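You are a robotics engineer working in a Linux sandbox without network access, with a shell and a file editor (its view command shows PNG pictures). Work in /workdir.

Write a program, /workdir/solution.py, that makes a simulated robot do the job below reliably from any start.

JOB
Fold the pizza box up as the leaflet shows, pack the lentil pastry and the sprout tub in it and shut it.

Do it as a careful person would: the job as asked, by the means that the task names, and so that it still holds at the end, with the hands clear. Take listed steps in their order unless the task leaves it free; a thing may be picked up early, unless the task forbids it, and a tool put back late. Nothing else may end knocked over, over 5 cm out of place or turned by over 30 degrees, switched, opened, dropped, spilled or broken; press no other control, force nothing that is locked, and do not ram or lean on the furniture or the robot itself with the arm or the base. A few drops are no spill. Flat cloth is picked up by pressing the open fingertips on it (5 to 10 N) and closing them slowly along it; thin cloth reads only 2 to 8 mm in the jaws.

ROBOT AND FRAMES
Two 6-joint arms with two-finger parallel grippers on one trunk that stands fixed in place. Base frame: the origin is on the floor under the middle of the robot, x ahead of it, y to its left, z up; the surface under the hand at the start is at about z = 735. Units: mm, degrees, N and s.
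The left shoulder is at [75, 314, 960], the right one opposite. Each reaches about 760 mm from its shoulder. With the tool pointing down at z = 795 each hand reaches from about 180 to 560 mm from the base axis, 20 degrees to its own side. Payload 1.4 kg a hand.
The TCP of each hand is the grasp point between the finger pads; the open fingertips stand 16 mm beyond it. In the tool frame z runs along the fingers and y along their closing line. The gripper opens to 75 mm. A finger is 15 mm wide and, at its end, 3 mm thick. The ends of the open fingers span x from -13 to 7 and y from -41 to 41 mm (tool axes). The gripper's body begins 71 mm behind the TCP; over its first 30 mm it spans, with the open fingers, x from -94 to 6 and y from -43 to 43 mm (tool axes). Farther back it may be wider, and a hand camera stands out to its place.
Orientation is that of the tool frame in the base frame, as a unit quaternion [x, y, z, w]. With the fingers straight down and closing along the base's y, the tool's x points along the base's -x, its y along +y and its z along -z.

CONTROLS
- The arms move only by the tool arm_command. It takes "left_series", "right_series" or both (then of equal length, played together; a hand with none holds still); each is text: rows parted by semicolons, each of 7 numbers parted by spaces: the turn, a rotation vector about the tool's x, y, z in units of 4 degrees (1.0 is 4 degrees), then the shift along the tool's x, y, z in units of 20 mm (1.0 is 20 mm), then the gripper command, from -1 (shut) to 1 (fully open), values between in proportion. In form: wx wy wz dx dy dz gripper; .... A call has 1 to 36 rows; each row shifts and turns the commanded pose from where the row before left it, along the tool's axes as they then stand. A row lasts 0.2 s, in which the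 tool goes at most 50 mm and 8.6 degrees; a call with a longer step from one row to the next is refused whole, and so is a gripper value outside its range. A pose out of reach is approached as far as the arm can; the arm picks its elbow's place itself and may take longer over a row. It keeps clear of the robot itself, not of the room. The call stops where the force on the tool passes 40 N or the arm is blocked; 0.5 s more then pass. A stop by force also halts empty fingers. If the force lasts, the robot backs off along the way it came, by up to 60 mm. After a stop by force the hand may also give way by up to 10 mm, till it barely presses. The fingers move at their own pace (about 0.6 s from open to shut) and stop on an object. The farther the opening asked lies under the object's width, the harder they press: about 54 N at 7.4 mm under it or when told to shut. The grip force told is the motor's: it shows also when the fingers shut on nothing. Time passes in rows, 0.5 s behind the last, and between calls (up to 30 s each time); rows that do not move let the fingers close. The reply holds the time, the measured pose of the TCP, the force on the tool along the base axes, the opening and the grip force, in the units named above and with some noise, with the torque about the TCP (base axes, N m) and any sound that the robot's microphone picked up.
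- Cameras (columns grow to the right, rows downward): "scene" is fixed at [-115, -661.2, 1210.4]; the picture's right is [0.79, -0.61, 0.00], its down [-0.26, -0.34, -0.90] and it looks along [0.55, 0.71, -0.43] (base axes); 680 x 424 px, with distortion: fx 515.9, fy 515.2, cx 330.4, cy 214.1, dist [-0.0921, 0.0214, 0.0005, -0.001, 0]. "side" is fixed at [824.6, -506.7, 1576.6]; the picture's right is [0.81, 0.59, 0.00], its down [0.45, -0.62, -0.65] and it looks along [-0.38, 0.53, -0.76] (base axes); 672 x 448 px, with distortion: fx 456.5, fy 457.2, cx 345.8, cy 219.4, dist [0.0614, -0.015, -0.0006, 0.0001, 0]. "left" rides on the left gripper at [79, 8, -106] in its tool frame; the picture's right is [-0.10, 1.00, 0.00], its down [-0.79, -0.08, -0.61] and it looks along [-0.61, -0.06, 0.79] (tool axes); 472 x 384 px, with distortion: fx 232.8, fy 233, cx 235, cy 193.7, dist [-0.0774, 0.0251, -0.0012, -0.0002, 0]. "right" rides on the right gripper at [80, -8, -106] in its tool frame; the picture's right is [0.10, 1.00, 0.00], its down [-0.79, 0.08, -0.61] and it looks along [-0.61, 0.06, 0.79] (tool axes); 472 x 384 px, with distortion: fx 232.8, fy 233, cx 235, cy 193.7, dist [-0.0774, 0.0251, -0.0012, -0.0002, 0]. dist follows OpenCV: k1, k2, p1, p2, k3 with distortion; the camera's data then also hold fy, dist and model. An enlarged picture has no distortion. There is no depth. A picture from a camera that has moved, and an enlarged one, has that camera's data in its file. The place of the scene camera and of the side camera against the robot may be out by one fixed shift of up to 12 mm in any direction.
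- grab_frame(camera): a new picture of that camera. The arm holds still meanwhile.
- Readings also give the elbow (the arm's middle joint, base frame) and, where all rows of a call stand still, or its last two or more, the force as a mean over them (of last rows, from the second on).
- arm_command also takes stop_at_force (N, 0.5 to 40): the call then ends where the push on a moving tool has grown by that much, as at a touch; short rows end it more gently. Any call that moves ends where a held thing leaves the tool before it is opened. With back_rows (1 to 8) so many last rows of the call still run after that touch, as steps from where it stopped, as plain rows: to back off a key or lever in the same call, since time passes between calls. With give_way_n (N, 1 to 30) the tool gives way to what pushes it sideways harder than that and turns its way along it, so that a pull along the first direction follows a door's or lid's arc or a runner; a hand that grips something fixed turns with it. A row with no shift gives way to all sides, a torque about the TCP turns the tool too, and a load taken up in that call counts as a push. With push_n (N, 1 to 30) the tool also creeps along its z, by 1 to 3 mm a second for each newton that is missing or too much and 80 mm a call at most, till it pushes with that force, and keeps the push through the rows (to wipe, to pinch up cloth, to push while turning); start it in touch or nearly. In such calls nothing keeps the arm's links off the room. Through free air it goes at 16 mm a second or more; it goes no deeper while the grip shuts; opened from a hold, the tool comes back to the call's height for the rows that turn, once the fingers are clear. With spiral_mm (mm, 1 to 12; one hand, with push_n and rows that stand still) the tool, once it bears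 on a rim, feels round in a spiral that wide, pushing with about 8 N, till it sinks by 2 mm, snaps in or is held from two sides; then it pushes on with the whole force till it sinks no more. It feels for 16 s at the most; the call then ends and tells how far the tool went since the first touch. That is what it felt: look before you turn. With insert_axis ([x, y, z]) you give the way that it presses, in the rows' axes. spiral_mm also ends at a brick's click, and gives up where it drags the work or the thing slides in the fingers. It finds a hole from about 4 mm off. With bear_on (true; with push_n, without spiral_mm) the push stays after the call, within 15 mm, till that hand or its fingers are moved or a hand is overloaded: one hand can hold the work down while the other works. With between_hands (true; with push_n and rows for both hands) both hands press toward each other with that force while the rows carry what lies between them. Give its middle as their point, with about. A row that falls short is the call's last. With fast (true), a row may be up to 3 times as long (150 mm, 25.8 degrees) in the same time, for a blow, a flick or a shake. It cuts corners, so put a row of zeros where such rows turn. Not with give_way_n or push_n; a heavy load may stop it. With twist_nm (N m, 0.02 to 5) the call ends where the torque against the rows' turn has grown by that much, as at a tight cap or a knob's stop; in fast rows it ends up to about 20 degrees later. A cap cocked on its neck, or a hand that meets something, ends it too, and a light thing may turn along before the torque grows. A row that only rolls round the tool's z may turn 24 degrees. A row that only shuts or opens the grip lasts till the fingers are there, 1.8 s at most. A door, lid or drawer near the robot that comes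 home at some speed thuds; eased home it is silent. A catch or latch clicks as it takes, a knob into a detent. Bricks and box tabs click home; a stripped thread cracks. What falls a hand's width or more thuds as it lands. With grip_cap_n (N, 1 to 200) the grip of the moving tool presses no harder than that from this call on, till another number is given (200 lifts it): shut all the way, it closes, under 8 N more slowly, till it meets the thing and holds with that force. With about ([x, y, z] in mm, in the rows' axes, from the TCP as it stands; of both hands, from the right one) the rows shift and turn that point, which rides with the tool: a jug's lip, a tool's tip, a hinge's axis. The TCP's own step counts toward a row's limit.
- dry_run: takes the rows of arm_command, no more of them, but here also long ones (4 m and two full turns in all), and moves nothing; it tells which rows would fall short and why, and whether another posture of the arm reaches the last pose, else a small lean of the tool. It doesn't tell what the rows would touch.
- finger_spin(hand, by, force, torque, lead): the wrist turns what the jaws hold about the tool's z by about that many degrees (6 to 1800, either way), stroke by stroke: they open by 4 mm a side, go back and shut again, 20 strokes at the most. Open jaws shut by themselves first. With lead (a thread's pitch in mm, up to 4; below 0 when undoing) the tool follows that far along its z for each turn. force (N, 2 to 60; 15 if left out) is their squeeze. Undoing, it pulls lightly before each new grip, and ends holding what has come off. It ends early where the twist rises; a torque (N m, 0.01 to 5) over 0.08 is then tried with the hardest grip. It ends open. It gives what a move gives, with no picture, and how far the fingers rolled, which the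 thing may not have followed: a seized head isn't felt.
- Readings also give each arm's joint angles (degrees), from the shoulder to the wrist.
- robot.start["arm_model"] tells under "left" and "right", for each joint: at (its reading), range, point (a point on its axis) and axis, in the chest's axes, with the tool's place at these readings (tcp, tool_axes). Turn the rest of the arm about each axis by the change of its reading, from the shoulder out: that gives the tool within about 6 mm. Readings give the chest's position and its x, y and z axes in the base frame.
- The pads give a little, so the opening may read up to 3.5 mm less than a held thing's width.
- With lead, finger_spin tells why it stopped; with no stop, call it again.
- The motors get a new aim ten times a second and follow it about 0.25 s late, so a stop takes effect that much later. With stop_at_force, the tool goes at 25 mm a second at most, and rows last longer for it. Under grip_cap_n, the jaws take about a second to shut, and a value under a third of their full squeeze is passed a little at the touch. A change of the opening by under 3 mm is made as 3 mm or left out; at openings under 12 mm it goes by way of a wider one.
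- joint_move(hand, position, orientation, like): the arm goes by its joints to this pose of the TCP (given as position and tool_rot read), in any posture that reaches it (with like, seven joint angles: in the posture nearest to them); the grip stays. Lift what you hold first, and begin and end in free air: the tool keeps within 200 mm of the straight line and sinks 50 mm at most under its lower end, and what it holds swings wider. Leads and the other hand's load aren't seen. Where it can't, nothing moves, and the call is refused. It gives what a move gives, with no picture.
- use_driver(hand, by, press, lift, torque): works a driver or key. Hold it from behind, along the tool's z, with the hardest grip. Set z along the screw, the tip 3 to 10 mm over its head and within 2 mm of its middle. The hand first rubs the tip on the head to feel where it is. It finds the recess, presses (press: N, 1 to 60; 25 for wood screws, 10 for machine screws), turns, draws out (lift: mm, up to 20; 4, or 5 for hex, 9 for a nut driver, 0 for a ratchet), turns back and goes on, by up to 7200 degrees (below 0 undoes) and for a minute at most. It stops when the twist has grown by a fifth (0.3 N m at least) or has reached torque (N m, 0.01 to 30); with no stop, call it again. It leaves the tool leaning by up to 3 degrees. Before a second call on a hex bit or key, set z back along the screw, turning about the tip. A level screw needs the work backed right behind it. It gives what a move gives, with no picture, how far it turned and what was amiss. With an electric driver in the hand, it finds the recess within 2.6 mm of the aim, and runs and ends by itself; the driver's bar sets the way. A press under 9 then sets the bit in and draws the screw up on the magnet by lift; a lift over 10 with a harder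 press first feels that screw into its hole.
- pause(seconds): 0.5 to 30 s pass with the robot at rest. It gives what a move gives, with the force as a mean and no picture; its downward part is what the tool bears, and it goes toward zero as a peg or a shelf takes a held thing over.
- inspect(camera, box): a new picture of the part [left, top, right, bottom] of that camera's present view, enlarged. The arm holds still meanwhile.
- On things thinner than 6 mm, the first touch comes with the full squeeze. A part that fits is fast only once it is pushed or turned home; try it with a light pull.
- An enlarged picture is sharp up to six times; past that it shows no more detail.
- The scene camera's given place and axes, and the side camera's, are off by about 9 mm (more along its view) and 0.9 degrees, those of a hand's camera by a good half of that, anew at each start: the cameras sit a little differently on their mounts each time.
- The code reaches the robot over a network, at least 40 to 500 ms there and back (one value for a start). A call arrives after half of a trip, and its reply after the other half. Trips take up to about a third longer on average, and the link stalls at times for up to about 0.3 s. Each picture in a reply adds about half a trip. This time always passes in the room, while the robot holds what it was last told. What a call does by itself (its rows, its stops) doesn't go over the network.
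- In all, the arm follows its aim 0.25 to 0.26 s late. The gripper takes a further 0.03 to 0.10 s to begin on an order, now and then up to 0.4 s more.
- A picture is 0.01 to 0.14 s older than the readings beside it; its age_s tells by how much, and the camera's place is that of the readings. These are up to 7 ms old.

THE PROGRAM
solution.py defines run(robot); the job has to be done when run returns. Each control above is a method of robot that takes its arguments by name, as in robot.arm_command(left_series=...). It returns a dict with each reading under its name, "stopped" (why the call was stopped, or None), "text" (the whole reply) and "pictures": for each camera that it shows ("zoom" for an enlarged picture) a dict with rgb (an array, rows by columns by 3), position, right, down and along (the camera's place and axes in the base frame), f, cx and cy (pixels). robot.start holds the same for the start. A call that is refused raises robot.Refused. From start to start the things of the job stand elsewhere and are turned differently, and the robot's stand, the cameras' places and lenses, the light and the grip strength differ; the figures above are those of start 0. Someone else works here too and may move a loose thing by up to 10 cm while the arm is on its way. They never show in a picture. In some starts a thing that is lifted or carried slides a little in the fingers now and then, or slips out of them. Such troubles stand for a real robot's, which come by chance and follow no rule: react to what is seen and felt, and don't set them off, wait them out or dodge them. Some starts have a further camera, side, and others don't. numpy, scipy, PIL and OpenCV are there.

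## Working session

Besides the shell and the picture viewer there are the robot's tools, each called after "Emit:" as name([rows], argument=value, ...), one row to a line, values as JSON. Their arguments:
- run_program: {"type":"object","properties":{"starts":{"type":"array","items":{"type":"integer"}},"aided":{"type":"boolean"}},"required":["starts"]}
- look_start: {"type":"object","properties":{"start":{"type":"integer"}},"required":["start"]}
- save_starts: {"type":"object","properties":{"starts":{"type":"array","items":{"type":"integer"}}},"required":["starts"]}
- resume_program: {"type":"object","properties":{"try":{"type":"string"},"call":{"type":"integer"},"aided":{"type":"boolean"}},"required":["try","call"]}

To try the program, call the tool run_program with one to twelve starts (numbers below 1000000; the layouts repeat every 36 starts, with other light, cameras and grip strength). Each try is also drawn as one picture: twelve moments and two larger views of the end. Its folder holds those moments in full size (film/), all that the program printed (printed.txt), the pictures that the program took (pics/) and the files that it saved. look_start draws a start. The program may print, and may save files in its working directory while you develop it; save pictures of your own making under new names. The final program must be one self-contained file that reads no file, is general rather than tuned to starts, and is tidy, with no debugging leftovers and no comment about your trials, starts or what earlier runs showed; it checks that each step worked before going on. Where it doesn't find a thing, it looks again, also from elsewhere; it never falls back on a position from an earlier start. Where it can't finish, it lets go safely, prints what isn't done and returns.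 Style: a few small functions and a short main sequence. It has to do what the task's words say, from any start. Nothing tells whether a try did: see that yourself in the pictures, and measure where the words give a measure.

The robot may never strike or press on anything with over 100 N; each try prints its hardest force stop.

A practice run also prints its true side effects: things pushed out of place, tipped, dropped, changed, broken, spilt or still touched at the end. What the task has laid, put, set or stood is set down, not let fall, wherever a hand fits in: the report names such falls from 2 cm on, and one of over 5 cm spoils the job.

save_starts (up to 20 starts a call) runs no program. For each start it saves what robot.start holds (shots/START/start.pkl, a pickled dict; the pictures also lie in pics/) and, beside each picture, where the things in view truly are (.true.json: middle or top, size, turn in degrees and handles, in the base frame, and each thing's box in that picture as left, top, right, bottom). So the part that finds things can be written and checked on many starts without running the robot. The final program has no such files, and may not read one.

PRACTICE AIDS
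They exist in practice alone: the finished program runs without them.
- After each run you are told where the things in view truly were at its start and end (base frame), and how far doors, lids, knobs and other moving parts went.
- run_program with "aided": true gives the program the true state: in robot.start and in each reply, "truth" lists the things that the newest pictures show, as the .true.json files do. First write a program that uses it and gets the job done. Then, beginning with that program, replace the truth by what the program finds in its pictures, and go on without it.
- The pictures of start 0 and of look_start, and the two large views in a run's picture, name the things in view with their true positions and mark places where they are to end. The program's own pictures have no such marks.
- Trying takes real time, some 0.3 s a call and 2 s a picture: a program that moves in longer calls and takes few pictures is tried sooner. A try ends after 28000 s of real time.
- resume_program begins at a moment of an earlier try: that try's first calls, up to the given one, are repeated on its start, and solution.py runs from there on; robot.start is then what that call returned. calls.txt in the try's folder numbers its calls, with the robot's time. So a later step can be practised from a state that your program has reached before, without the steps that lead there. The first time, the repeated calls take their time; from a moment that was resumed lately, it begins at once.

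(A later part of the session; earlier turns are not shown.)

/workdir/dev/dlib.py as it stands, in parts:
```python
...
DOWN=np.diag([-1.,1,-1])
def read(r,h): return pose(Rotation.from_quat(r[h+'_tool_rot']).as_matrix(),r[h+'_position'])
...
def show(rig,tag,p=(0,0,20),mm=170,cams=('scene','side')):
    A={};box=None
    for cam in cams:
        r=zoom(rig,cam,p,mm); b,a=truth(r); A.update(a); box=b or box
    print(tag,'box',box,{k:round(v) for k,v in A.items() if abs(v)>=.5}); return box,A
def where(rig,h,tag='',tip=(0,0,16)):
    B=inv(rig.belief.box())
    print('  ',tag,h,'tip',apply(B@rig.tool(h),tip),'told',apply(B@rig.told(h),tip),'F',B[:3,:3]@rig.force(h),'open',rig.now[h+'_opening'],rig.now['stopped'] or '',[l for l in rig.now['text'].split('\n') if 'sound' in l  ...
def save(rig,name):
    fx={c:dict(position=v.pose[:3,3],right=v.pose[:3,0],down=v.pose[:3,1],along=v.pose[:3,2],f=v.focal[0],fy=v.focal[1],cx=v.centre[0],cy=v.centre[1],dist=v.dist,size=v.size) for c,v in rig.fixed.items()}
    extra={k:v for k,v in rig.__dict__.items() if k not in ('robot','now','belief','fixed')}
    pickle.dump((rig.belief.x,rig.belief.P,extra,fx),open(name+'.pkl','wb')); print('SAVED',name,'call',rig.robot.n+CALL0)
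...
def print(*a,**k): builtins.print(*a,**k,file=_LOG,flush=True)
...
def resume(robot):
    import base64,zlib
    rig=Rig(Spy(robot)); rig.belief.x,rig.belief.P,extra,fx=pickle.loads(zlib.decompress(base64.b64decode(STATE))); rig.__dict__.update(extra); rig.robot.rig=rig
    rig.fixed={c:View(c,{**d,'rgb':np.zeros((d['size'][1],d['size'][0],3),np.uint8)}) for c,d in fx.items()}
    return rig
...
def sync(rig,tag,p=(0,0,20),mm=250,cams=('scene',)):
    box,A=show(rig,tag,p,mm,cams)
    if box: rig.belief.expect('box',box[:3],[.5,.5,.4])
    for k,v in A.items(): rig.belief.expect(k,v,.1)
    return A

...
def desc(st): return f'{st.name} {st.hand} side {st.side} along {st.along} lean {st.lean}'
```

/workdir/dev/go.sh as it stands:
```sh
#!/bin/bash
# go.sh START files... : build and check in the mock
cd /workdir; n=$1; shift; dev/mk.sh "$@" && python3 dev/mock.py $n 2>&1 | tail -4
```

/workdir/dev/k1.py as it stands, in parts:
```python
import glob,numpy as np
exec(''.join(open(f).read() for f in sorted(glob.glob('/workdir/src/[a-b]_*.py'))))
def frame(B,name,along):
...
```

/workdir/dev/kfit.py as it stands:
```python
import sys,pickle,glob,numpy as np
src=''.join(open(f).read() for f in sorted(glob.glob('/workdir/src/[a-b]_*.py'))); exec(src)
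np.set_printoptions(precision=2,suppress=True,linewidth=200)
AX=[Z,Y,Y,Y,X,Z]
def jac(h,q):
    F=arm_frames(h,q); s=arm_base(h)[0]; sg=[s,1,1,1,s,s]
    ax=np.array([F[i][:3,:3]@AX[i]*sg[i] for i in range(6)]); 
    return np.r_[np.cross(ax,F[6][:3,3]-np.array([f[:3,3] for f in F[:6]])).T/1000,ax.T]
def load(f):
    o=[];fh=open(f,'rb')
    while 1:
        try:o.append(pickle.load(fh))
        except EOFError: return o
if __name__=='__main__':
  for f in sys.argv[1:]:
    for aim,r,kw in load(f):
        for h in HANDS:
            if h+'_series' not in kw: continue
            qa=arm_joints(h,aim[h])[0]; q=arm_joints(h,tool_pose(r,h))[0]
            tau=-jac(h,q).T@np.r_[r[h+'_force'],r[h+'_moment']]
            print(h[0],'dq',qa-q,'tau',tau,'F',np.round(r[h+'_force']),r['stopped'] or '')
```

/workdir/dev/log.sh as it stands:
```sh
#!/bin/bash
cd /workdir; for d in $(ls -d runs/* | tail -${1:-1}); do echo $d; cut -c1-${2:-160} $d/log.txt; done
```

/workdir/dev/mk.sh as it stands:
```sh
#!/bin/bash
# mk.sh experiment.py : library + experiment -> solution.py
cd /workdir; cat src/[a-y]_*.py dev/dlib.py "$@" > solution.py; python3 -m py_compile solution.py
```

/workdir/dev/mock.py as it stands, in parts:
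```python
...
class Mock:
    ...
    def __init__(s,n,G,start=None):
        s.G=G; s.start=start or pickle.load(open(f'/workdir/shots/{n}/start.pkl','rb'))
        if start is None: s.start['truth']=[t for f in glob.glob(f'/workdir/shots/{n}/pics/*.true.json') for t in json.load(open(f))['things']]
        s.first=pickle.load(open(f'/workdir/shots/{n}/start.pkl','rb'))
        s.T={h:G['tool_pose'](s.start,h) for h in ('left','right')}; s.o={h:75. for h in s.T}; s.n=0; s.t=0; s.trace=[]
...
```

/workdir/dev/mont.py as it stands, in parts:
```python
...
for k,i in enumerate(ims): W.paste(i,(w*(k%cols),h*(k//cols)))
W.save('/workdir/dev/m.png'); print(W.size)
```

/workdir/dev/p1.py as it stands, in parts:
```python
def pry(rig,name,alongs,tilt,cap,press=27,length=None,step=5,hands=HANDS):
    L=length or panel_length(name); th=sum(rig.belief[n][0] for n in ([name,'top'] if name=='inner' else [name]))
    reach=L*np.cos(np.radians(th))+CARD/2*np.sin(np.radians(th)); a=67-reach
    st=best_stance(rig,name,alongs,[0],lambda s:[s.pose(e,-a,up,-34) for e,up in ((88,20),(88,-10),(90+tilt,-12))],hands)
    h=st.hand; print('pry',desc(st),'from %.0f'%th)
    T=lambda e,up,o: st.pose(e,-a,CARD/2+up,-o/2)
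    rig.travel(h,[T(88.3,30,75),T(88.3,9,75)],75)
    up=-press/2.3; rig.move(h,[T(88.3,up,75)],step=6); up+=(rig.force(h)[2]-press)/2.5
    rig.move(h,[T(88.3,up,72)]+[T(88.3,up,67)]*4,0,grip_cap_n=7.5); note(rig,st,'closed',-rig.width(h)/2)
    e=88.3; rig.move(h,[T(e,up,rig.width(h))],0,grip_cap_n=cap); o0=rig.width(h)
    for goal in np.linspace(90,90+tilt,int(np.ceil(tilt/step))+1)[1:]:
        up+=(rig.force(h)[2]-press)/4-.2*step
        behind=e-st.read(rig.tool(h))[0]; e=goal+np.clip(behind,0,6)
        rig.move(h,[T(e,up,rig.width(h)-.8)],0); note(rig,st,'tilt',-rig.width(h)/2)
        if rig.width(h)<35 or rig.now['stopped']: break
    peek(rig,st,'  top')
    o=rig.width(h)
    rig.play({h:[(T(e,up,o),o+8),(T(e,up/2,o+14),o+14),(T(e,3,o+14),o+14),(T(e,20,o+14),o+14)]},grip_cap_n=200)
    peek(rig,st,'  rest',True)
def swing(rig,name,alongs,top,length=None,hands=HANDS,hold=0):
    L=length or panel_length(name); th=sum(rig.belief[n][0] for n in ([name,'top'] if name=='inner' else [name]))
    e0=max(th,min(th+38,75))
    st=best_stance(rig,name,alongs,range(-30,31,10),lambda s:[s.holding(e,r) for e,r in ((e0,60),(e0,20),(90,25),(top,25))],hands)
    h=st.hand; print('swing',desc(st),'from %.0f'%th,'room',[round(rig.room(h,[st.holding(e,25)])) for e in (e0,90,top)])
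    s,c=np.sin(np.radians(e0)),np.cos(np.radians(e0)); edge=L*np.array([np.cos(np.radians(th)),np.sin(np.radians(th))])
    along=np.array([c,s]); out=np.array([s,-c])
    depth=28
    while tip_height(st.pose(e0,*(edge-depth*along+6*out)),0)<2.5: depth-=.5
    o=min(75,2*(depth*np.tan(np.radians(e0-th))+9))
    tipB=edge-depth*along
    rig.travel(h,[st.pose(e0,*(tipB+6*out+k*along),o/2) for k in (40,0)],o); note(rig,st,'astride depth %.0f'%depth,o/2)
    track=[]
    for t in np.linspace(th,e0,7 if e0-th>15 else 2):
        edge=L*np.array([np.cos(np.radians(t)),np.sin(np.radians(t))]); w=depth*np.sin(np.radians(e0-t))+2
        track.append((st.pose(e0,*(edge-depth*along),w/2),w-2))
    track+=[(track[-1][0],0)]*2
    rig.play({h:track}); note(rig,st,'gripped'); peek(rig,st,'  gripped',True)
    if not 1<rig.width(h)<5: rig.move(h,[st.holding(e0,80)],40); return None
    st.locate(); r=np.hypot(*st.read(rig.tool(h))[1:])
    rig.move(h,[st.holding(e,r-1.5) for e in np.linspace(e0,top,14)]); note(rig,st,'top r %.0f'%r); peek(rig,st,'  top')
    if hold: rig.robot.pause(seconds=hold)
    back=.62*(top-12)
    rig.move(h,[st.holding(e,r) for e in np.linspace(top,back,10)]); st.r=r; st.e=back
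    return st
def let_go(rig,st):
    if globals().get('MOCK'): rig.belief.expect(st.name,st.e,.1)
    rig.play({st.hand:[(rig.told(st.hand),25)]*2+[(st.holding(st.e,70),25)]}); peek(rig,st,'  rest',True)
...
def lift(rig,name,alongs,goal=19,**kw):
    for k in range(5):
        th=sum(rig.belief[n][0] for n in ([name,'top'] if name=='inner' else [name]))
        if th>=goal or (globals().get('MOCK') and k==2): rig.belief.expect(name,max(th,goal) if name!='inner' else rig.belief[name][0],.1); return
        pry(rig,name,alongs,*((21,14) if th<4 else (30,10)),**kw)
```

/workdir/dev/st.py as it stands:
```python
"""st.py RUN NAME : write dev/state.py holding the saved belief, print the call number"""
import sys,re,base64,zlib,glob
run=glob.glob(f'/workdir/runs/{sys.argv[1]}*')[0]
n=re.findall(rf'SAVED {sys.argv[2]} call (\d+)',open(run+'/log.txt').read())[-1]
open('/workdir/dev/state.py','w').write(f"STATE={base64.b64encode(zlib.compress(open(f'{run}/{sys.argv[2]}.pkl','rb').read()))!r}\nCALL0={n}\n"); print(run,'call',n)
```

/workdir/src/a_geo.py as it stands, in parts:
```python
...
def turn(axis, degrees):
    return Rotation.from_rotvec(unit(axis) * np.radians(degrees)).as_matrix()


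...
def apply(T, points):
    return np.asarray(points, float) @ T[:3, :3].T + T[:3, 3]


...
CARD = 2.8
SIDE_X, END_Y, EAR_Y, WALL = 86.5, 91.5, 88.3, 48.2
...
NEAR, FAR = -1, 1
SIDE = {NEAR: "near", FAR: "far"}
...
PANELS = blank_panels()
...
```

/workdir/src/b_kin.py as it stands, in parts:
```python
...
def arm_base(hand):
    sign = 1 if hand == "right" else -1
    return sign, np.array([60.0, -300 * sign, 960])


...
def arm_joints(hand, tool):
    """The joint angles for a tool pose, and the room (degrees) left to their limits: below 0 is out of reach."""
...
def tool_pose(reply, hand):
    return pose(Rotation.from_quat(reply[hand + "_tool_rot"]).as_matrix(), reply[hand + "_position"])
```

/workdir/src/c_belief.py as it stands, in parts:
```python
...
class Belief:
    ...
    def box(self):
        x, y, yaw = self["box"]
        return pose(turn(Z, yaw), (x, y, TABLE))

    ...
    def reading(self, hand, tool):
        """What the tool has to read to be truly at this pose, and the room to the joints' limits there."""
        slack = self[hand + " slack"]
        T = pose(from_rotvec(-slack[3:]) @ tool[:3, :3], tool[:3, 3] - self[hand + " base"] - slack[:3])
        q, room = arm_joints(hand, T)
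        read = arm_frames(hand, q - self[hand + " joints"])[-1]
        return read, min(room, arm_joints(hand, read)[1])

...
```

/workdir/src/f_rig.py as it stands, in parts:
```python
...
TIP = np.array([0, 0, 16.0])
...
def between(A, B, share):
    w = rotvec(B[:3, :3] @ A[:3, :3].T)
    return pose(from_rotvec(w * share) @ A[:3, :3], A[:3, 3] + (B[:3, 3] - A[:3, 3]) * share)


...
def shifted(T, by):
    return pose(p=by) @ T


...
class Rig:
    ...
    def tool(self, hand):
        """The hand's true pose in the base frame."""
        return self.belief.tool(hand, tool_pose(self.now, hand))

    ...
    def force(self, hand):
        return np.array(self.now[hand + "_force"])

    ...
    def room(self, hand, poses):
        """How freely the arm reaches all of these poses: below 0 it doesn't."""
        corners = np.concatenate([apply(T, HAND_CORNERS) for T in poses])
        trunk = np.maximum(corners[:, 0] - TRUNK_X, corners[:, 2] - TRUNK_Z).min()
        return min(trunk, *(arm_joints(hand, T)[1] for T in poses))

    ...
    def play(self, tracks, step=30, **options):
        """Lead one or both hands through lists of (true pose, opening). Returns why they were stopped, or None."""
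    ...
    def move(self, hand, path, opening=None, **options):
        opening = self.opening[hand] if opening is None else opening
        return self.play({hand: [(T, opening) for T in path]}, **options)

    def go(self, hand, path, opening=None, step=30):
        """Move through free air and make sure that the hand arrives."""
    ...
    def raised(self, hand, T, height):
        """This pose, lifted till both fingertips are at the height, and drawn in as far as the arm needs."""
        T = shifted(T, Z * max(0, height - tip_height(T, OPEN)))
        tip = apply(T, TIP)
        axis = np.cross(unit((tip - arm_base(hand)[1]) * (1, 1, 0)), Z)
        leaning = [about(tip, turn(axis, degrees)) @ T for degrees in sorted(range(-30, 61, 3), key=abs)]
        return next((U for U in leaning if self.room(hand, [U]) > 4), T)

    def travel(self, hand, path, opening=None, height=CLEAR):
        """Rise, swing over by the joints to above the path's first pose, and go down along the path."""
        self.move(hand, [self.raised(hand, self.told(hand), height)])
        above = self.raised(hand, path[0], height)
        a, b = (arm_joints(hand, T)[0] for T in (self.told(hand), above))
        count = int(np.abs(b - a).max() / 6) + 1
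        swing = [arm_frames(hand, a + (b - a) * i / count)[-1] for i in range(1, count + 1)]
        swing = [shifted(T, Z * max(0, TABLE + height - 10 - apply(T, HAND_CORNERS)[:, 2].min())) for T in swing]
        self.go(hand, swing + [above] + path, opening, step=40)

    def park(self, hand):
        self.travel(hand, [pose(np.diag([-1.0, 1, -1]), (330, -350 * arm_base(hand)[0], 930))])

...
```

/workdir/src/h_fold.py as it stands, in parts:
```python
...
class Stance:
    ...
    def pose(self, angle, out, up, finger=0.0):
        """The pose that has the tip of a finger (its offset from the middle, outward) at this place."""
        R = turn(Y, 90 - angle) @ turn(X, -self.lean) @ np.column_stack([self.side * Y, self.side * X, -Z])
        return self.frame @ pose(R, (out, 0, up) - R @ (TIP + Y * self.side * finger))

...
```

```bash
cd /workdir; dev/log.sh 1 130 | grep -v "   tilt"
```

```text
runs/032_start32
right True [-1.3  1.8 -1.  -0.5 -0.1  0. ] ['228/250', '169/176', '188/188'] [-0.2 -0.3  0.5 -2.5  1.3  2.8] [-11.5   2.   -0.2]
left True [-0.8  1.3 -6.3 -0.1  0.4  0.5] ['310/313', '198/208', '214/216'] [-1.   0.3  0.8  1.6  0.  -0.6] [ 6.  -2.9 -0.8]
SAVED cal call 26
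pry near right side 1 along 0 lean 0 from -0
   closed e 88.2 at -16.6 -0.6 | told +0 -2 -11 o 67.0 g 7.3 F [ 4. -3. 25.] 
  top box [415.0, -25.0, -5.0, 736.0, 0] {'near': 32}
  rest box [415.0, -25.0, -5.0, 736.0, 0] {'near': 11}
pry near right side 1 along 0 lean 0 from 11
   closed e 88.2 at -17.4 -0.3 | told +0 -2 -13 o 66.6 g 5.1 F [ 3. -4. 23.] 
  top box [418.0, -26.0, -6.0, 736.0, 0] {'near': 44}
  rest box [419.0, -27.0, -6.0, 736.0, 0] {'near': 18}
pry near right side 1 along 0 lean 0 from 18
   # 56 right hand out of reach, approached as far as the arm can: row 4 (row 4: joint 4 at its end (1 is at the shoulder); short 
   closed e 88.2 at -20.0 -0.5 | told +0 -1 -13 o 67.0 g 5.8 F [ 2. -3. 24.] 
  top box [424.0, -29.0, -6.0, 736.0, 0] {'near': 54, 'front': 1}
   # 70 right hand out of reach, approached as far as the arm can: row 4 (row 4: joint 4 at its end (1 is at the shoulder); short 
  rest box [425.0, -30.0, -7.0, 736.0, 0] {'near': 25, 'front': 1}
SAVED near1 call 71
swing near right side 1 along 0 lean 0 from 25 room [63, 41, 30]
   # 73 stopped in row 13 (right hand): the force on the tool passed its limit at 40 N (the readings are from after the stop); the
   astride depth 16 e 62.6 at 42.0 3.3 | told -0 -0 -1 o 43.6 g 0.1 F [1. 3. 1.] 
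   gripped e 61.1 at 9.8 29.7 | told +1 +4 -1 o 3.2 g 18.7 F [1. 0. 0.] 
  gripped box [434.0, -34.0, -8.0, 737.0, 0] {'near': 56, 'front': 0}
   top r 35 e 99.1 at -7.8 34.5 | told +1 +2 -1 o 2.9 g 16.9 F [4. 4. 2.] 
  top box [439.0, -35.0, -9.0, 736.0, 0] {'near': 96, 'front': 0, 'far': 1}
  rest box [435.0, -36.0, -8.0, 736.0, 0] {'near': 48, 'front': 0, 'far': 1}
swing near right side 1 along 0 lean 30 from 48 room [44, 56, 8]
   astride depth 28 e 74.8 at 30.2 7.1 | told +0 +0 +0 o 46.4 g 0.0 F [3. 2. 2.] 
   gripped e 74.4 at 1.2 21.5 | told +1 +3 -2 o 2.2 g 56.7 F [ 1. -0. -1.] 
  gripped box [438.0, -34.0, -8.0, 738.0, 1] {'near': 74, 'far': 1}
   top r 22 e 137.0 at -19.0 15.3 | told +1 +4 -2 o 2.2 g 57.0 F [-1. -1.  2.] 
  top box [448.0, -28.0, -7.0, 738.0, 1] {'near': 135, 'near front ear': 0, 'far': 1, 'far front ear': 0}
  slid box [385.0, -111.0, -10.0, 738.0, 1] {'near': 78, 'near back ear': -1, 'near front ear': -1, 'back': -1, 'front': 1, 'far':
  rest box [385.0, -111.0, -10.0, 737.0, 0] {'near': 77, 'near back ear': -1, 'near front ear': -1, 'front': 1, 'far': 1, 'far fro
SAVED near call 98
pry far right side -1 along 0 lean 0 from 1
   closed e 88.3 at -19.7 -2.2 | told -0 +1 -12 o 67.3 g 6.4 F [ 1.  2. 23.] 
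  top box [386.0, -111.0, -10.0, 736.0, 0] {'far': 33, 'far front ear': 1, 'front': 1, 'near': 77, 'near back ear': -1, 'near fron
  rest box [386.0, -111.0, -10.0, 736.0, 0] {'far': 12, 'far front ear': 1, 'front': 1, 'near': 77, 'near back ear': -1, 'near fro
pry far right side -1 along 0 lean 0 from 12
   closed e 88.2 at -21.0 -1.7 | told +0 +2 -13 o 66.2 g 4.9 F [ 3.  3. 22.] 
  top box [382.0, -111.0, -10.0, 736.0, 0] {'far': 47, 'far front ear': 1, 'near': 77, 'near back ear': -1, 'near front ear': -1, 
  rest box [379.0, -111.0, -9.0, 737.0, 0] {'far': 20, 'far front ear': 1, 'near': 77, 'near back ear': -1, 'near front ear': -1, 
SAVED far1 call 127
swing far right side 1 along 0 lean -30 from 20 room [11, 10, 9]
   # 130 right hand out of reach, approached as far as the arm can: row 16 (row 16: joint 4 at its end (1 is at the shoulder); sho
   # 131 right hand out of reach, approached as far as the arm can: row 2 (row 2: joint 4 at its end (1 is at the shoulder); short
   # 132 right hand out of reach, approached as far as the arm can: row 2 (row 2: joint 4 at its end (1 is at the shoulder); short
   # 133 right hand out of reach, approached as far as the arm can: row 1 (row 1: joint 4 at its end (1 is at the shoulder); short
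```

```bash
cd /workdir; sed -n '13,36p;62,73p' runs/032*/log.txt | cut -c1-110; grep -E "^(73|130) " runs/032*/spy.txt | cut -c1-400
```

```text
pry near right side 1 along 0 lean 0 from 11
   closed e 88.2 at -17.4 -0.3 | told +0 -2 -13 o 66.6 g 5.1 F [ 3. -4. 23.] 
   tilt e 94.9 at -16.0 -0.9 | told +0 -3 -15 o 64.1 g 9.2 F [ 6. -2. 25.] 
   tilt e 101.4 at -13.4 -1.5 | told -1 -5 -15 o 61.6 g 12.6 F [ 2. -5. 25.] 
   tilt e 106.3 at -12.8 -1.5 | told -1 -6 -17 o 60.5 g 7.3 F [ 3. -2. 26.] 
   tilt e 111.8 at -8.6 -0.6 | told -2 -8 -18 o 53.6 g 4.1 F [-3. -6. 26.] 
   tilt e 118.1 at -3.8 0.5 | told -3 -12 -20 o 46.1 g 0.1 F [3. 0. 9.] 
   tilt e 124.6 at -1.1 -0.2 | told -5 -18 -26 o 44.3 g 9.4 F [-5. -6. 23.] 
  top box [418.0, -26.0, -6.0, 736.0, 0] {'near': 44}
  rest box [419.0, -27.0, -6.0, 736.0, 0] {'near': 18}
pry near right side 1 along 0 lean 0 from 18
   # 56 right hand out of reach, approached as far as the arm can: row 4 (row 4: joint 4 at its end (1 is at t
   closed e 88.2 at -20.0 -0.5 | told +0 -1 -13 o 67.0 g 5.8 F [ 2. -3. 24.] 
   tilt e 95.0 at -18.4 -1.0 | told +0 -2 -15 o 64.1 g 5.8 F [ 4. -3. 24.] 
   tilt e 100.9 at -16.1 -1.4 | told -1 -4 -16 o 61.6 g 10.3 F [ 2. -4. 25.] 
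   tilt e 106.1 at -14.0 -1.3 | told -1 -5 -18 o 58.0 g 9.1 F [ 1. -2. 25.] 
   tilt e 112.0 at -9.5 -1.1 | told -2 -9 -19 o 52.2 g 8.2 F [-2. -5. 23.] 
   tilt e 118.3 at -3.6 0.3 | told -3 -14 -21 o 43.2 g 14.7 F [-4. -4. 21.] 
   tilt e 124.6 at -3.3 0.1 | told -5 -18 -25 o 42.5 g 11.2 F [-4. -5. 23.] 
  top box [424.0, -29.0, -6.0, 736.0, 0] {'near': 54, 'front': 1}
   # 70 right hand out of reach, approached as far as the arm can: row 4 (row 4: joint 4 at its end (1 is at t
  rest box [425.0, -30.0, -7.0, 736.0, 0] {'near': 25, 'front': 1}
SAVED near1 call 71
swing near right side 1 along 0 lean 0 from 25 room [63, 41, 30]
pry far right side -1 along 0 lean 0 from 12
   closed e 88.2 at -21.0 -1.7 | told +0 +2 -13 o 66.2 g 4.9 F [ 3.  3. 22.] 
   tilt e 95.4 at -18.5 -3.1 | told -0 -0 -14 o 61.2 g 12.5 F [ 0.  2. 26.] 
   tilt e 100.9 at -18.6 -3.0 | told -1 -1 -15 o 60.5 g 8.2 F [-3.  0. 28.] 
   tilt e 106.4 at -15.5 -2.8 | told -1 -3 -16 o 57.2 g 8.5 F [-4.  1. 30.] 
   tilt e 112.6 at -11.0 -2.6 | told -3 -6 -16 o 51.8 g 7.9 F [-5.  2. 30.] 
   tilt e 119.4 at -3.4 -0.8 | told -4 -13 -18 o 44.3 g 8.2 F [-6.  1. 25.] 
   tilt e 125.3 at -3.9 -0.5 | told -5 -16 -21 o 44.3 g 7.6 F [-6.  1. 25.] 
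  top box [382.0, -111.0, -10.0, 736.0, 0] {'far': 47, 'far front ear': 1, 'near': 77, 'near back ear': -1, 'n
  rest box [379.0, -111.0, -9.0, 737.0, 0] {'far': 20, 'far front ear': 1, 'near': 77, 'near back ear': -1, 'n
SAVED far1 call 127
swing far right side 1 along 0 lean -30 from 20 room [11, 10, 9]
73 arm_command {'right_series': 13} 88.5 [('r', [309.4, -22.5, 761.1], [-0.3, 1.3, 2.0], 43.6)] ['stops so far: 1, the hardest at 40 N', 'stopped in row 13 (right hand): the force on the tool passed its limit at 40 N (the readings are from after the stop); the commanded pose is now the measured one']
130 arm_command {'right_series': 20} 183.6 [('r', [521.4, -137.9, 864.2], [-1.2, -0.3, 2.1], 32.4)] ['right hand out of reach, approached as far as the arm can: row 16 (row 16: joint 4 at its end (1 is at the shoulder); short by 9.0 mm and 2.0 degrees)', 'stops so far: 1, the hardest at 40 N']
```

```bash
cd /workdir; cat > dev/kfit2.py <<'E'
exec(open('/workdir/dev/kfit.py').read().split("if __name__")[0])
D=[];Tq=[]
for f in sys.argv[1:]:
    ref=None
    for aim,r,kw in load(f):
        h='right'
        if h+'_series' not in kw: continue
        qa=arm_joints(h,aim[h])[0]; q=arm_joints(h,tool_pose(r,h))[0]
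        tau=-jac(h,q).T@np.r_[r[h+'_force'],r[h+'_moment']]
        if r[h+'_force'][2]<12 or r['stopped']: ref=(qa-q) if not r['stopped'] and np.abs(qa-q).max()<2 else None
        elif ref is not None: D.append(qa-q-ref); Tq.append(tau)
D=np.radians(D);Tq=np.array(Tq); print(len(D))
for j in range(6):
    k=(D[:,j]@Tq[:,j])/(D[:,j]@D[:,j]); k2=(Tq[:,j]@Tq[:,j])/(D[:,j]@Tq[:,j]); print(j+1,'k',round(k,1),round(k2,1),'corr',np.corrcoef(D[:,j],Tq[:,j])[0,1].round(2),'dq rms',np.degrees(D[:,j].std()).round(2),np.degrees(D[:,j].mean()).round(2),'tau',Tq[:,j].mean().round(2),Tq[:,j].std().round(2))
for d,t in list(zip(D,Tq))[:24]: print(np.degrees(d),t)
E
python3 dev/kfit2.py runs/03[12]*/raw.pkl
```

```text
58
1 k 254.1 390.5 corr 0.51 dq rms 0.21 -0.22 tau -1.44 0.8
2 k 346.0 367.4 corr 0.51 dq rms 0.44 1.52 tau 9.72 1.42
3 k 128.3 612.8 corr -0.1 dq rms 0.82 0.46 tau 4.48 1.07
4 k 14.9 18.1 corr 0.5 dq rms 1.3 -2.86 tau -0.8 0.41
5 k 12.6 15.9 corr 0.91 dq rms 1.18 -0.65 tau -0.08 0.32
6 k 12.3 24.8 corr 0.61 dq rms 0.33 -0.18 tau -0.06 0.1
[ 0.01  0.8   0.97 -2.51 -0.36 -0.08] [-1.74  7.98  3.3  -0.98 -0.17 -0.18]
[-0.06  0.8   1.25 -2.98 -0.82 -0.07] [-2.05  8.82  4.86 -0.12 -0.02 -0.03]
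[-0.18  0.99  0.89 -2.79 -0.71 -0.2 ] [-2.41  8.59  4.02 -0.71 -0.07 -0.17]
[-0.12  0.83  1.55 -3.74 -0.44 -0.1 ] [-2.95  8.98  3.93 -0.99  0.18 -0.12]
[-0.29  0.78  1.87 -4.3  -0.77 -0.07] [-2.44  9.33  4.15 -1.04  0.18 -0.17]
[-0.07  1.12  1.27 -4.22 -0.26  0.11] [-1.66 10.08  5.02 -0.79  0.16 -0.1 ]
[ 0.05  0.98  1.72 -4.83  0.15  0.39] [-1.03 10.82  4.88 -1.37  0.07  0.01]
[-0.06  1.54  0.33 -2.28 -0.52 -0.07] [-0.77  8.17  3.85 -0.71 -0.22 -0.06]
[-0.26  1.8   0.08 -2.56 -0.73 -0.43] [-2.17  9.07  4.47 -0.54 -0.03 -0.08]
[-0.35  1.76  0.16 -2.62 -0.85 -0.53] [-2.24  8.86  3.74 -1.   -0.04 -0.22]
[-0.24  2.   -0.08 -2.65 -0.54 -0.33] [-2.8   9.08  4.08 -0.93  0.11 -0.19]
[-0.17  1.94  0.22 -3.33 -0.33 -0.18] [-1.88 10.55  4.59 -1.25 -0.05  0.03]
[-0.23  2.25 -0.29 -2.96 -0.45 -0.22] [-1.82 10.02  4.48 -1.15  0.   -0.03]
[ 0.02  2.38 -0.34 -3.07  0.08  0.05] [-1.52 10.53  4.73 -1.32  0.24 -0.06]
[ 0.02  2.18  0.15 -3.61  0.1   0.13] [-1.06  9.72  4.24 -1.39  0.22 -0.05]
[ 0.18  2.48 -0.24 -3.53  0.4   0.07] [-0.26 11.16  5.01 -1.52  0.25 -0.04]
[-0.13  0.64 -0.07 -0.95 -0.32  0.29] [-0.85  4.99 -1.39 -0.46 -0.21 -0.02]
[-0.21  1.3   0.24 -1.95 -0.52 -0.22] [-0.68  8.49  3.54 -1.14 -0.23 -0.2 ]
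[-0.48  1.29  0.34 -2.44 -0.83 -0.49] [-2.04  9.31  4.38 -0.82  0.07 -0.09]
[-0.44  1.37  0.18 -2.24 -0.85 -0.29] [-2.27  9.01  4.17 -0.83  0.04 -0.14]
[-0.61  1.53 -0.04 -2.39 -1.02 -0.47] [-2.36  9.48  4.6  -0.61 -0.19 -0.11]
[-0.57  1.24  0.64 -3.48 -0.97 -0.29] [-2.31 10.51  4.69 -1.07 -0.16 -0.09]
[-0.41  1.81 -0.26 -2.69 -0.55 -0.18] [-2.09 10.78  4.85 -1.2   0.03 -0.13]
[-0.36  1.7   0.07 -3.08 -0.45  0.01] [-1.73 10.63  4.96 -1.09  0.19 -0.09]
```

```bash
cd /workdir; python3 - <<'E'
s=open('src/f_rig.py').read()
s=s.replace("*(arm_joints(hand, T)[1] for T in poses))","*(self.belief.reading(hand, T)[1] for T in poses))")
s=s.replace("        self.go(hand, swing + [above] + path, opening, step=40)\n","        self.go(hand, swing + [above, path[0]], opening, step=40)\n        if path[1:]:\n            self.go(hand, path[1:], step=10)\n")
s=s.replace("self.room(hand, [U]) > 4","self.room(hand, [U]) > 6")
open('src/f_rig.py','w').write(s)
s=open('dev/p1.py').read()
s=s.replace("T=lambda e,up,o: st.pose(e,-a,CARD/2+up,-o/2)","T=lambda e,up,o: st.pose(e,-a-.7*max(0,e-90),CARD/2+up,-o/2)")
s=s.replace("e=goal+np.clip(behind,0,6)","e=goal+np.clip(behind,-6,6)")
s=s.replace("    rig.play({h:[(T(e,up,o),o+8),(T(e,up/2,o+14),o+14),(T(e,3,o+14),o+14),(T(e,20,o+14),o+14)]},grip_cap_n=200)\n","""    e1,out,_=st.read(rig.tool(h),-o/2); U=lambda e,up: st.pose(e,out,up,-o/2-7)
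    rig.play({h:[(T(e,up,o),o+8),(between(T(e,up,o+14),U(e1,2),.5),o+14),(U(e1,4),o+14),(U(e1-4,14),o+14),(U(100,45),o+14)]},grip_cap_n=200)
""")
s=s.replace("for e,r in ((e0,60),(e0,20)","for e,r in ((e0,65),(e0,20)").replace("for k in (40,0)]","for k in (25,0)]").replace("goal=19","goal=23").replace("[T(88.3,30,75),T(88.3,9,75)]","[T(88.3,35,75),T(88.3,9,75)]")
s=s.replace("if th<4 else (30,10)","if th<4 else (30,11)")
s=s.replace("print('pry',desc(st),'from %.0f'%th)","print('pry',desc(st),'from %.0f'%th,'room %.0f'%rig.room(h,[st.pose(90+tilt,-a,-12,-34)]))")
open('dev/p1.py','w').write(s)
s=open('dev/dlib.py').read()
s=s.replace("    print(tag,'box',box,{k:round(v) for k,v in A.items() if abs(v)>=.5}); return box,A","    print(tag,box and [round(v) for v in box],{k:round(v) for k,v in A.items() if abs(v)>=2.5}); return box,A")
open('dev/dlib.py','w').write(s)
E
python3 dev/st.py 032 near; cat > dev/e16.py <<'E'
def run(robot):
    rig=resume(robot)
    lift(rig,'far',(-60,-30,0,30,60)); save(rig,'far1')
    let_go(rig,swing(rig,'far',(-50,-25,0,25,50),100))
    let_go(rig,swing(rig,'far',(-50,-25,0,25,50),142,hold=10)); save(rig,'far')
E
dev/go.sh 32 dev/state.py dev/p1.py dev/e16.py; grep -E "^(pry|swing|   astr)" /tmp/mock/log.txt | cut -c1-80
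```

```text
/workdir/runs/032_start32 call 98
mock ok 42 calls 76 s
pry far right side -1 along 0 lean 0 from 1 room 63
pry far right side -1 along 0 lean 0 from 1 room 63
swing far right side 1 along 0 lean -30 from 23 room [11, 9, 9]
   astride depth 12 e 61.0 at 43.8 5.4 | told -0 +0 +0 o 36.750750000000004 g 0 
swing far right side 1 along -50 lean -10 from 55 room [13, 11, 12]
   astride depth 28 e 75.0 at 26.5 10.7 | told -0 +0 +0 o 38.870625000000004 g 0
```

Emit:
resume_program(try="032_start32", call=98, aided=true)

```text
start 32: the program ran to its end; ended at 249 s after 75 calls; force stops 2, the hardest at 40 N; side effects: none; picture: runs/033_start32/film.png
truly, at the start (base frame, mm): pizza box middle [417.0, -25.0, 736.0], turned 175.0 degrees; lentil pastry middle [325.0, 228.0, 749.0], turned -87.0 degrees; pizza box inside top [417.0, -26.0, 738.0], turned 175.0 degrees; sprout tub middle [452.0, 219.0, 752.0], turned -93.0 degrees; pizza box right back ear middle [297.0, -129.0, 736.0], turned to 0.0 degrees (shut 90.0, open 0.0); pizza box right side middle [307.0, -14.0, 736.0], turned to 0.0 degrees (shut 90.0, open 0.0); pizza box back wall middle [407.0, -140.0, 736.0], turned to -0.0 degrees (shut 90.0, open 0.0); pizza box right lid wing middle [296.0, -244.0, 736.0], turned to 0.0 degrees (shut 90.0, open 0.0); pizza box right front ear middle [318.0, 102.0, 736.0], turned to -0.0 degrees (shut 90.0, open 0.0); pizza box inner wall middle [433.0, 145.0, 736.0], turned to 0.0 degrees (shut 90.0, open 0.0); pizza box lid middle [396.0, -250.0, 736.0], turned to 0.0 degrees (shut 90.0, open 0.0); pizza box front wall middle [428.0, 91.0, 736.0], turned to -0.0 degrees (shut 90.0, open 0.0); pizza box wall top middle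 [431.0, 118.0, 736.0], turned to -0.0 degrees (shut 90.0, open 0.0); pizza box left back ear middle [517.0, -150.0, 736.0], turned to 0.0 degrees (shut 90.0, open 0.0); pizza box left side middle [528.0, -35.0, 736.0], turned to 0.0 degrees (shut 90.0, open 0.0); pizza box left lid wing middle [496.0, -263.0, 736.0], turned to 0.0 degrees (shut 90.0, open 0.0)
truly, at the end (base frame, mm): pizza box middle [396.0, -94.0, 737.0], turned 169.0 degrees; lentil pastry middle [325.0, 228.0, 749.0], turned -87.0 degrees; pizza box inside top [395.0, -95.0, 738.0], turned 169.0 degrees; sprout tub middle [452.0, 219.0, 752.0], turned -93.0 degrees; pizza box left side middle [484.0, -111.0, 760.0], turned to 81.3 degrees (shut 90.0, open 0.0); pizza box left back ear middle [462.0, -224.0, 760.0], turned to -1.0 degrees (shut 90.0, open 0.0); pizza box back wall middle [373.0, -207.0, 737.0], turned to -0.2 degrees (shut 90.0, open 0.0); pizza box left front ear middle [507.0, 4.0, 760.0], turned to -0.9 degrees (shut 90.0, open 0.0); pizza box left lid wing middle [450.0, -338.0, 737.0], turned to 0.5 degrees (shut 90.0, open 0.0); pizza box right side middle [305.0, -76.0, 760.0], turned to 77.4 degrees (shut 90.0, open 0.0); pizza box right back ear middle [283.0, -189.0, 760.0], turned to -1.1 degrees (shut 90.0, open 0.0); pizza box lid middle [352.0, -316.0, 736.0], turned to 0.1 degrees (shut 90.0, open 0.0); pizza box front wall middle [418.0, 20.0, 737.0], turned to 0.2 degrees (shut 90.0, open 0.0); pizza box wall top middle [423.0, 47.0, 737.0], turned to 0.0 degrees (shut 90.0, open 0.0); pizza box inner wall middle [428.0, 73.0, 737.0], turned to -0.0 degrees (shut 90.0, open 0.0); pizza box right front ear middle [328.0, 39.0, 760.0], turned to -1.1 degrees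 (shut 90.0, open 0.0)
truly, parts that move: pizza box right back ear turns from 90 (shut) to 0 (open) degrees: 0 at the start, -3 to 0.1 on the way, -1.1 at the end; pizza box right side turns from 90 (shut) to 0 (open) degrees: 0 at the start, 0 to 136.6 on the way, 77.4 at the end; pizza box back wall turns from 90 (shut) to 0 (open) degrees: -0 at the start, -1 to 0.4 on the way, -0.2 at the end; pizza box right lid wing turns from 90 (shut) to 0 (open) degrees: 0 at the start, 0 to 0.1 on the way, 0.1 at the end; pizza box right front ear turns from 90 (shut) to 0 (open) degrees: -0 at the start, -2.9 to -0 on the way, -1.1 at the end; pizza box inner wall turns from 90 (shut) to 0 (open) degrees: 0 at the start, 0 to 0 on the way, -0 at the end; pizza box lid turns from 90 (shut) to 0 (open) degrees: 0 at the start, -0.3 to 0.2 on the way, 0.1 at the end; pizza box front wall turns from 90 (shut) to 0 (open) degrees: -0 at the start, -0.5 to 1.1 on the way, 0.2 at the end
```

```bash
cd /workdir; dev/log.sh 1 120
```

```text
runs/033_start32
pry far right side -1 along 0 lean 0 from 1 room 63
   closed e 88.6 at -20.2 -1.9 | told -0 +1 -12 o 67.3 g 6.6 F [ 1.  1. 22.] 
   tilt e 94.6 at -22.2 -3.6 | told -0 +0 -13 o 66.6 g 10.8 F [ 2.  3. 27.] 
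   tilt e 98.9 at -22.5 -3.7 | told -1 -2 -14 o 66.2 g 9.9 F [ 1.  3. 29.] 
   tilt e 103.8 at -22.6 -4.4 | told -2 -4 -13 o 65.5 g 10.6 F [-4.  2. 28.] 
   tilt e 106.0 at -20.1 -3.5 | told -1 -2 -13 o 49.7 g 0.1 F [-5.  4. 30.] 
   # 12 stopped in row 1 (right hand): the force on the tool passed its limit at 40 N (the readings are from after the s
   tilt e 113.5 at -12.2 2.2 | told +0 +0 +0 o 23.4 g 0.0 F [-2. -1.  4.] stopped in row 1 (right hand): the force on th
  top [392, -112, -10, 736, 0] {'far': 7, 'near': 77}
  rest [391, -112, -10, 736, 0] {'far': 7, 'near': 77}
pry far right side -1 along 0 lean 0 from 7 room 64
   closed e 88.6 at -20.1 -2.0 | told -0 +1 -13 o 66.6 g 5.3 F [ 4.  3. 20.] 
   tilt e 95.6 at -19.2 -3.0 | told -1 -3 -14 o 63.0 g 11.6 F [ 3.  3. 25.] 
   tilt e 100.7 at -19.1 -3.1 | told -2 -6 -16 o 62.3 g 7.8 F [ 0.  1. 27.] 
   tilt e 106.1 at -19.5 -3.2 | told -3 -8 -16 o 61.2 g 9.1 F [-1.  2. 29.] 
   tilt e 110.6 at -19.6 -4.5 | told -4 -11 -16 o 60.5 g 8.4 F [-3.  1. 29.] 
   tilt e 116.2 at -18.3 -2.5 | told -5 -15 -18 o 58.7 g 7.0 F [-5. -0. 29.] 
   tilt e 121.7 at -13.5 -0.6 | told -7 -21 -20 o 54.0 g 4.9 F [-4. -0. 22.] 
  top [391, -112, -10, 736, 0] {'far': 51, 'near': 77}
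  rest [391, -112, -10, 736, 0] {'far': 23, 'near': 77}
pry far right side -1 along 0 lean 0 from 23 room 64
   closed e 88.3 at -19.3 -1.7 | told -0 -0 -15 o 62.3 g 8.2 F [-0.  1. 20.] 
   tilt e 95.6 at -20.3 -2.3 | told -1 -5 -17 o 60.8 g 9.3 F [ 0.  1. 25.] 
   tilt e 100.5 at -21.3 -2.9 | told -2 -6 -18 o 59.0 g 12.6 F [-1.  1. 25.] 
   tilt e 106.3 at -19.4 -3.3 | told -3 -11 -18 o 55.4 g 9.4 F [-2. -0. 29.] 
   tilt e 110.8 at -19.0 -4.6 | told -4 -14 -18 o 53.3 g 8.5 F [-3.  0. 27.] 
   tilt e 118.3 at -6.4 -0.5 | told -7 -25 -21 o 40.7 g 7.9 F [-2. -2. 23.] 
   tilt e 122.3 at -7.8 -1.2 | told -8 -31 -24 o 40.7 g 7.6 F [-1. -0. 24.] 
  top [386, -112, -10, 736, 0] {'far': 60, 'near': 77}
  rest [386, -112, -10, 736, 0] {'far': 30, 'near': 77}
SAVED far1 call 147
swing far right side 1 along 0 lean -30 from 30 room [12, 10, 9]
   astride depth 18 e 67.5 at 39.8 3.6 | told +0 +1 +2 o 45.7 g 0.0 F [3. 0. 0.] 
   gripped e 66.3 at 10.0 30.1 | told +1 +1 -1 o 2.2 g 51.2 F [ 4. -1. -0.] 
  gripped [386, -107, -10, 737, 0] {'far': 65, 'near': 77}
   top r 32 e 98.9 at -7.8 31.2 | told +1 +3 -1 o 2.2 g 51.5 F [ 3. -1.  2.] 
  top [386, -102, -10, 737, 0] {'far': 98, 'near': 77}
   # 61 right hand out of reach, approached as far as the arm can: row 3 (row 3: joint 4 at its end (1 is at the shoulde
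  rest [388, -101, -10, 737, 0] {'far': 49, 'near': 77}
swing far right side 1 along -50 lean -10 from 49 room [12, 10, 10]
   astride depth 28 e 75.2 at 30.2 7.2 | told -0 +0 +0 o 46.1 g 0.0 F [-3. -0. -0.] 
   gripped e 73.9 at 0.8 21.6 | told +1 +3 -2 o 2.5 g 23.9 F [3. 1. 1.] 
  gripped [386, -98, -10, 736, 0] {'far': 73, 'near': 77}
   top r 22 e 142.4 at -13.2 14.3 | told -0 -3 -2 o 2.9 g 26.4 F [ 1. -0.  4.] 
  top [395, -96, -11, 737, 0] {'far': 139, 'far back ear': -4, 'near': 77, 'far front ear': -4}
  rest [396, -94, -11, 737, 0] {'far': 81, 'near': 77}
SAVED far call 173
```

```bash
cd /workdir; cat > dev/lay2.py <<'E'
import json,glob,numpy as np,cv2
exec(''.join(open(f).read() for f in sorted(glob.glob('/workdir/src/[a-b]_*.py'))))
tiles=[]
for n in range(36):
    T={t['name']:t for f in glob.glob(f'/workdir/shots/{n}/pics/*.true.json') for t in json.load(open(f))['things']}
    im=np.full((200,170,3),255,np.uint8); px=lambda P: np.int32(np.c_[np.array(P)[:,0]-50,450-np.array(P)[:,1]]/5.6+.5)*1
    b=T['pizza box']; B=pose(turn(Z,b['yaw']-180),(*b['centre'][:2],0))
    for k,p in PANELS.items(): cv2.polylines(im,[px(apply(B,np.c_[p[3],np.zeros(len(p[3]))]))],True,(120,120,120))
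    for k,t in T.items():
        if k.startswith('pizza box') and 'leaflet' not in k or 'goal' in k: continue
        if 'size' not in t or 'centre' not in t: continue
        s=np.array(t['size'][:2])/2; P=apply(pose(turn(Z,t['yaw']),t['centre']),[(x*s[0],y*s[1],0) for x,y in((1,1),(1,-1),(-1,-1),(-1,1))])
        cv2.polylines(im,[px(P)],True,{'l':(0,120,255),'s':(0,160,0)}.get(k[0],(255,0,0)))
    for y in (300,-300): cv2.circle(im,tuple(px([(60,y)])[0]),3,0,-1)
    cv2.line(im,tuple(px([(400,450)])[0]),tuple(px([(400,-660)])[0]),(220,220,255)); cv2.line(im,tuple(px([(50,0)])[0]),tuple(px([(1000,0)])[0]),(220,220,255))
    cv2.putText(im,str(n),(3,12),0,.4,0); im[-1]=0; im[:,-1]=0; tiles.append(im)
    if n==0: print({k:(v.get('centre'),v.get('size')) for k,v in T.items() if not k.startswith('pizza box') or 'leaflet' in k})
cv2.imwrite('/workdir/dev/m.png',np.vstack([np.hstack(tiles[i:i+9]) for i in range(0,36,9)]))
E
python3 dev/lay2.py
```

```text
{'lentil pastry': ([396.0, 270.0, 749.0], [116.0, 44.0, 29.0]), 'sprout tub': ([543.0, 249.0, 752.0], [56.0, 56.0, 34.0])}
```

View /workdir/dev/m.png

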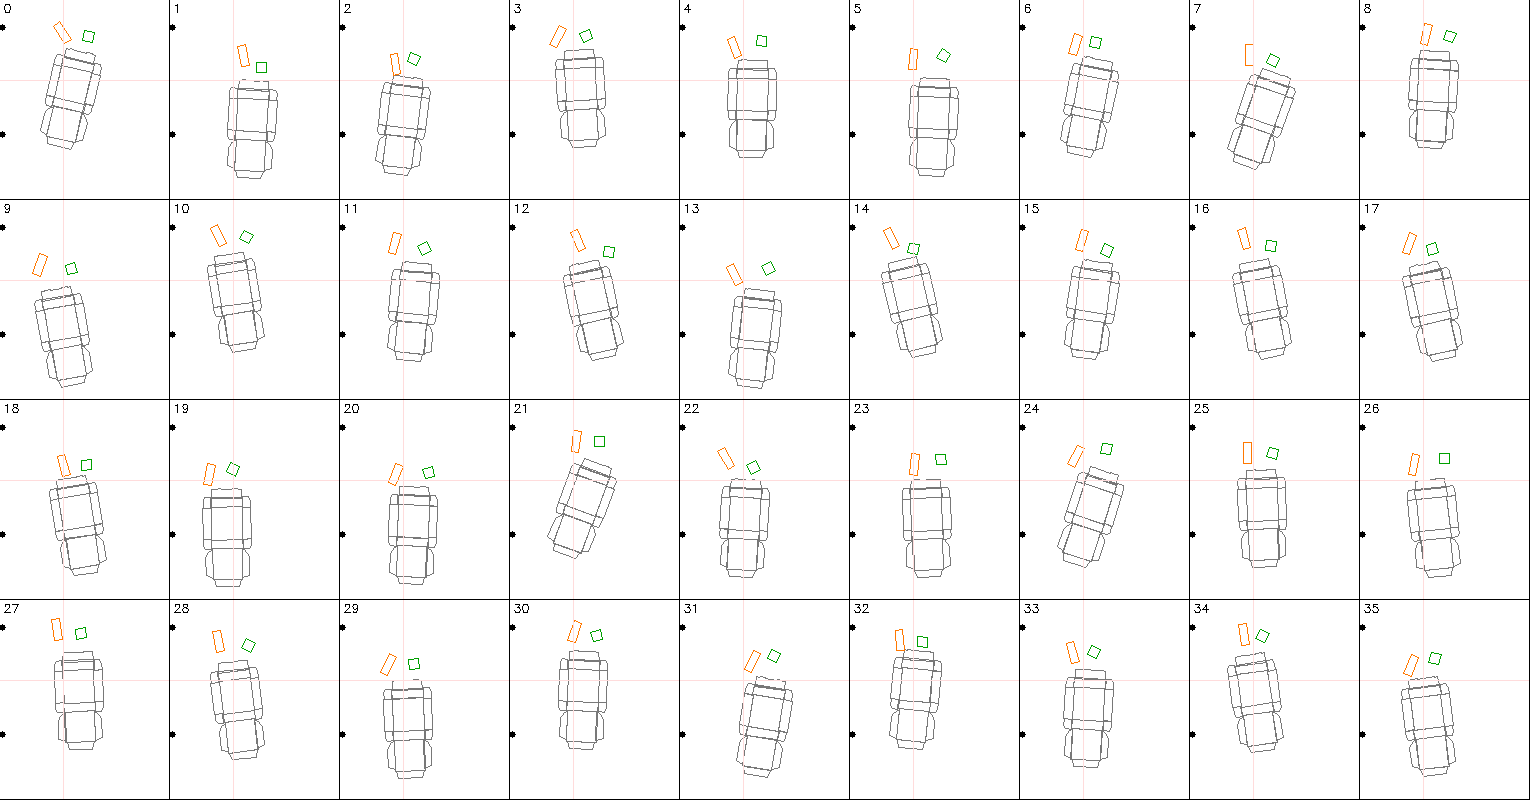

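```bash
cd /workdir; python3 dev/st.py 033 far; cat > dev/p2.py <<'E'
FINGER=np.array([(x,y,z) for y in (-3.5,3.5) for x,z in ((6,16),(-4.5,16),(6,-9),(-30,-9))])
def upright(rig,lean_x,lean_y,yaw=0):
    """box-frame rotation: fingers down, camera to the robot; the wrist leans toward the robot by lean_x and to +y by lean_y"""
    return turn(X,-lean_y)@turn(Y,-lean_x)@turn(Z,yaw)@DOWN
def at(rig,R,p,point=TIP): return rig.belief.box()@pose(R,np.asarray(p,float)-R@point)
def plant(rig,h,y,press=28,x=0):
    sg=-arm_base(h)[0]
    R=max((upright(rig,lx,sg*12) for lx in (0,8,16,24)),key=lambda R:min(8,rig.room(h,[at(rig,R,(x,y,z)) for z in (-10,50)])))
    rig.travel(h,[at(rig,R,(x,y,z)) for z in (40,12)],0)
    z=CARD-press/2.5; rig.move(h,[at(rig,R,(x,y,z))],step=6)
    for k in range(2):
        z+=(rig.force(h)[2]-press)/3; rig.move(h,[at(rig,R,(x,y,z))])
    where(rig,h,'planted')
def unplant(rig,h):
    rig.move(h,[shifted(rig.tool(h),(0,0,z)) for z in (3,15,60)])
def push_ear(rig,h,s,e,top=155):
    name=f"{SIDE[s]} {'front' if e>0 else 'back'} ear"; wall=min(rig.belief[SIDE[s]][0],90)
    def path(R):
        out=[]
        for phi in [-20]+list(np.linspace(0,top,12)):
            c=np.array([s*(SIDE_X+40*np.cos(np.radians(wall))*max(0,1-phi/200)),e*EAR_Y,0])
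            way=np.array([-s*np.sin(np.radians(phi)),e*np.cos(np.radians(phi)),0]); n=np.array([-s*np.cos(np.radians(phi)),-e*np.sin(np.radians(phi)),0])
            P=FINGER@R.T-R@TIP; d=P@n; w=np.exp((d-d.max())/4); touch=(w@P/w.sum()); touch=touch+n*(d.max()-touch@n)
            p=c+36*way-touch-n*CARD/2; p[2]=24; out.append(at(rig,R,p))
        return [shifted(out[0],(0,0,45))]+out
    R=max((upright(rig,lx,e*12) for lx in (0,8,16,24)),key=lambda R:min(8,rig.room(h,path(R))))
    P=path(R); print('ear',name,h,'room %.0f'%rig.room(h,P))
    rig.travel(h,P[:2],0); rig.move(h,P[2:],step=10); where(rig,h,'pushed'); show(rig,'  top',(s*60,e*80,20),120,('scene','side'))
    rig.move(h,P[-2:-8:-1]+[shifted(P[-7],(0,0,50))],step=15); sync(rig,'  rest',(0,0,20),250,('scene','side'))
E
cat > dev/e17.py <<'E'
def run(robot):
    rig=resume(robot); sync(rig,'start',cams=('scene','side'))
    plant(rig,'right',-50)
    for s in (NEAR,FAR): push_ear(rig,'left',s,1)
    unplant(rig,'right'); rig.park('right'); save(rig,'fe')
    plant(rig,'left',50)
    for s in (NEAR,FAR): push_ear(rig,'right',s,-1)
    unplant(rig,'left'); rig.park('right'); rig.park('left'); sync(rig,'end',cams=('scene','side')); save(rig,'ears')
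E
dev/go.sh 32 dev/state.py dev/p1.py dev/p2.py dev/e17.py; grep -E "^(ear)" /tmp/mock/log.txt | cut -c1-80
```

```text
/workdir/runs/033_start32 call 173
mock ok 60 calls 84 s
ear near front ear left room 22
ear far front ear left room 29
ear near back ear right room -32
ear far back ear right room 28
```

```bash
cd /workdir; sed -i "s/R=max((upright(rig,lx,e\*12) for lx in (0,8,16,24)),key=lambda R:min(8,rig.room(h,path(R))))/R=max((upright(rig,lx,e*12,yw) for yw in (0,-30*e,-60*e) for lx in (0,8,-8,16,-16,24)),key=lambda R:min(8,rig.room(h,path(R))))/" dev/p2.py; dev/go.sh 32 dev/state.py dev/p1.py dev/p2.py dev/e17.py; grep -E "^(ear)" /tmp/mock/log.txt | cut -c1-80
```

```text
mock ok 60 calls 85 s
ear near front ear left room 22
ear far front ear left room 29
ear near back ear right room 14
ear far back ear right room 28
```

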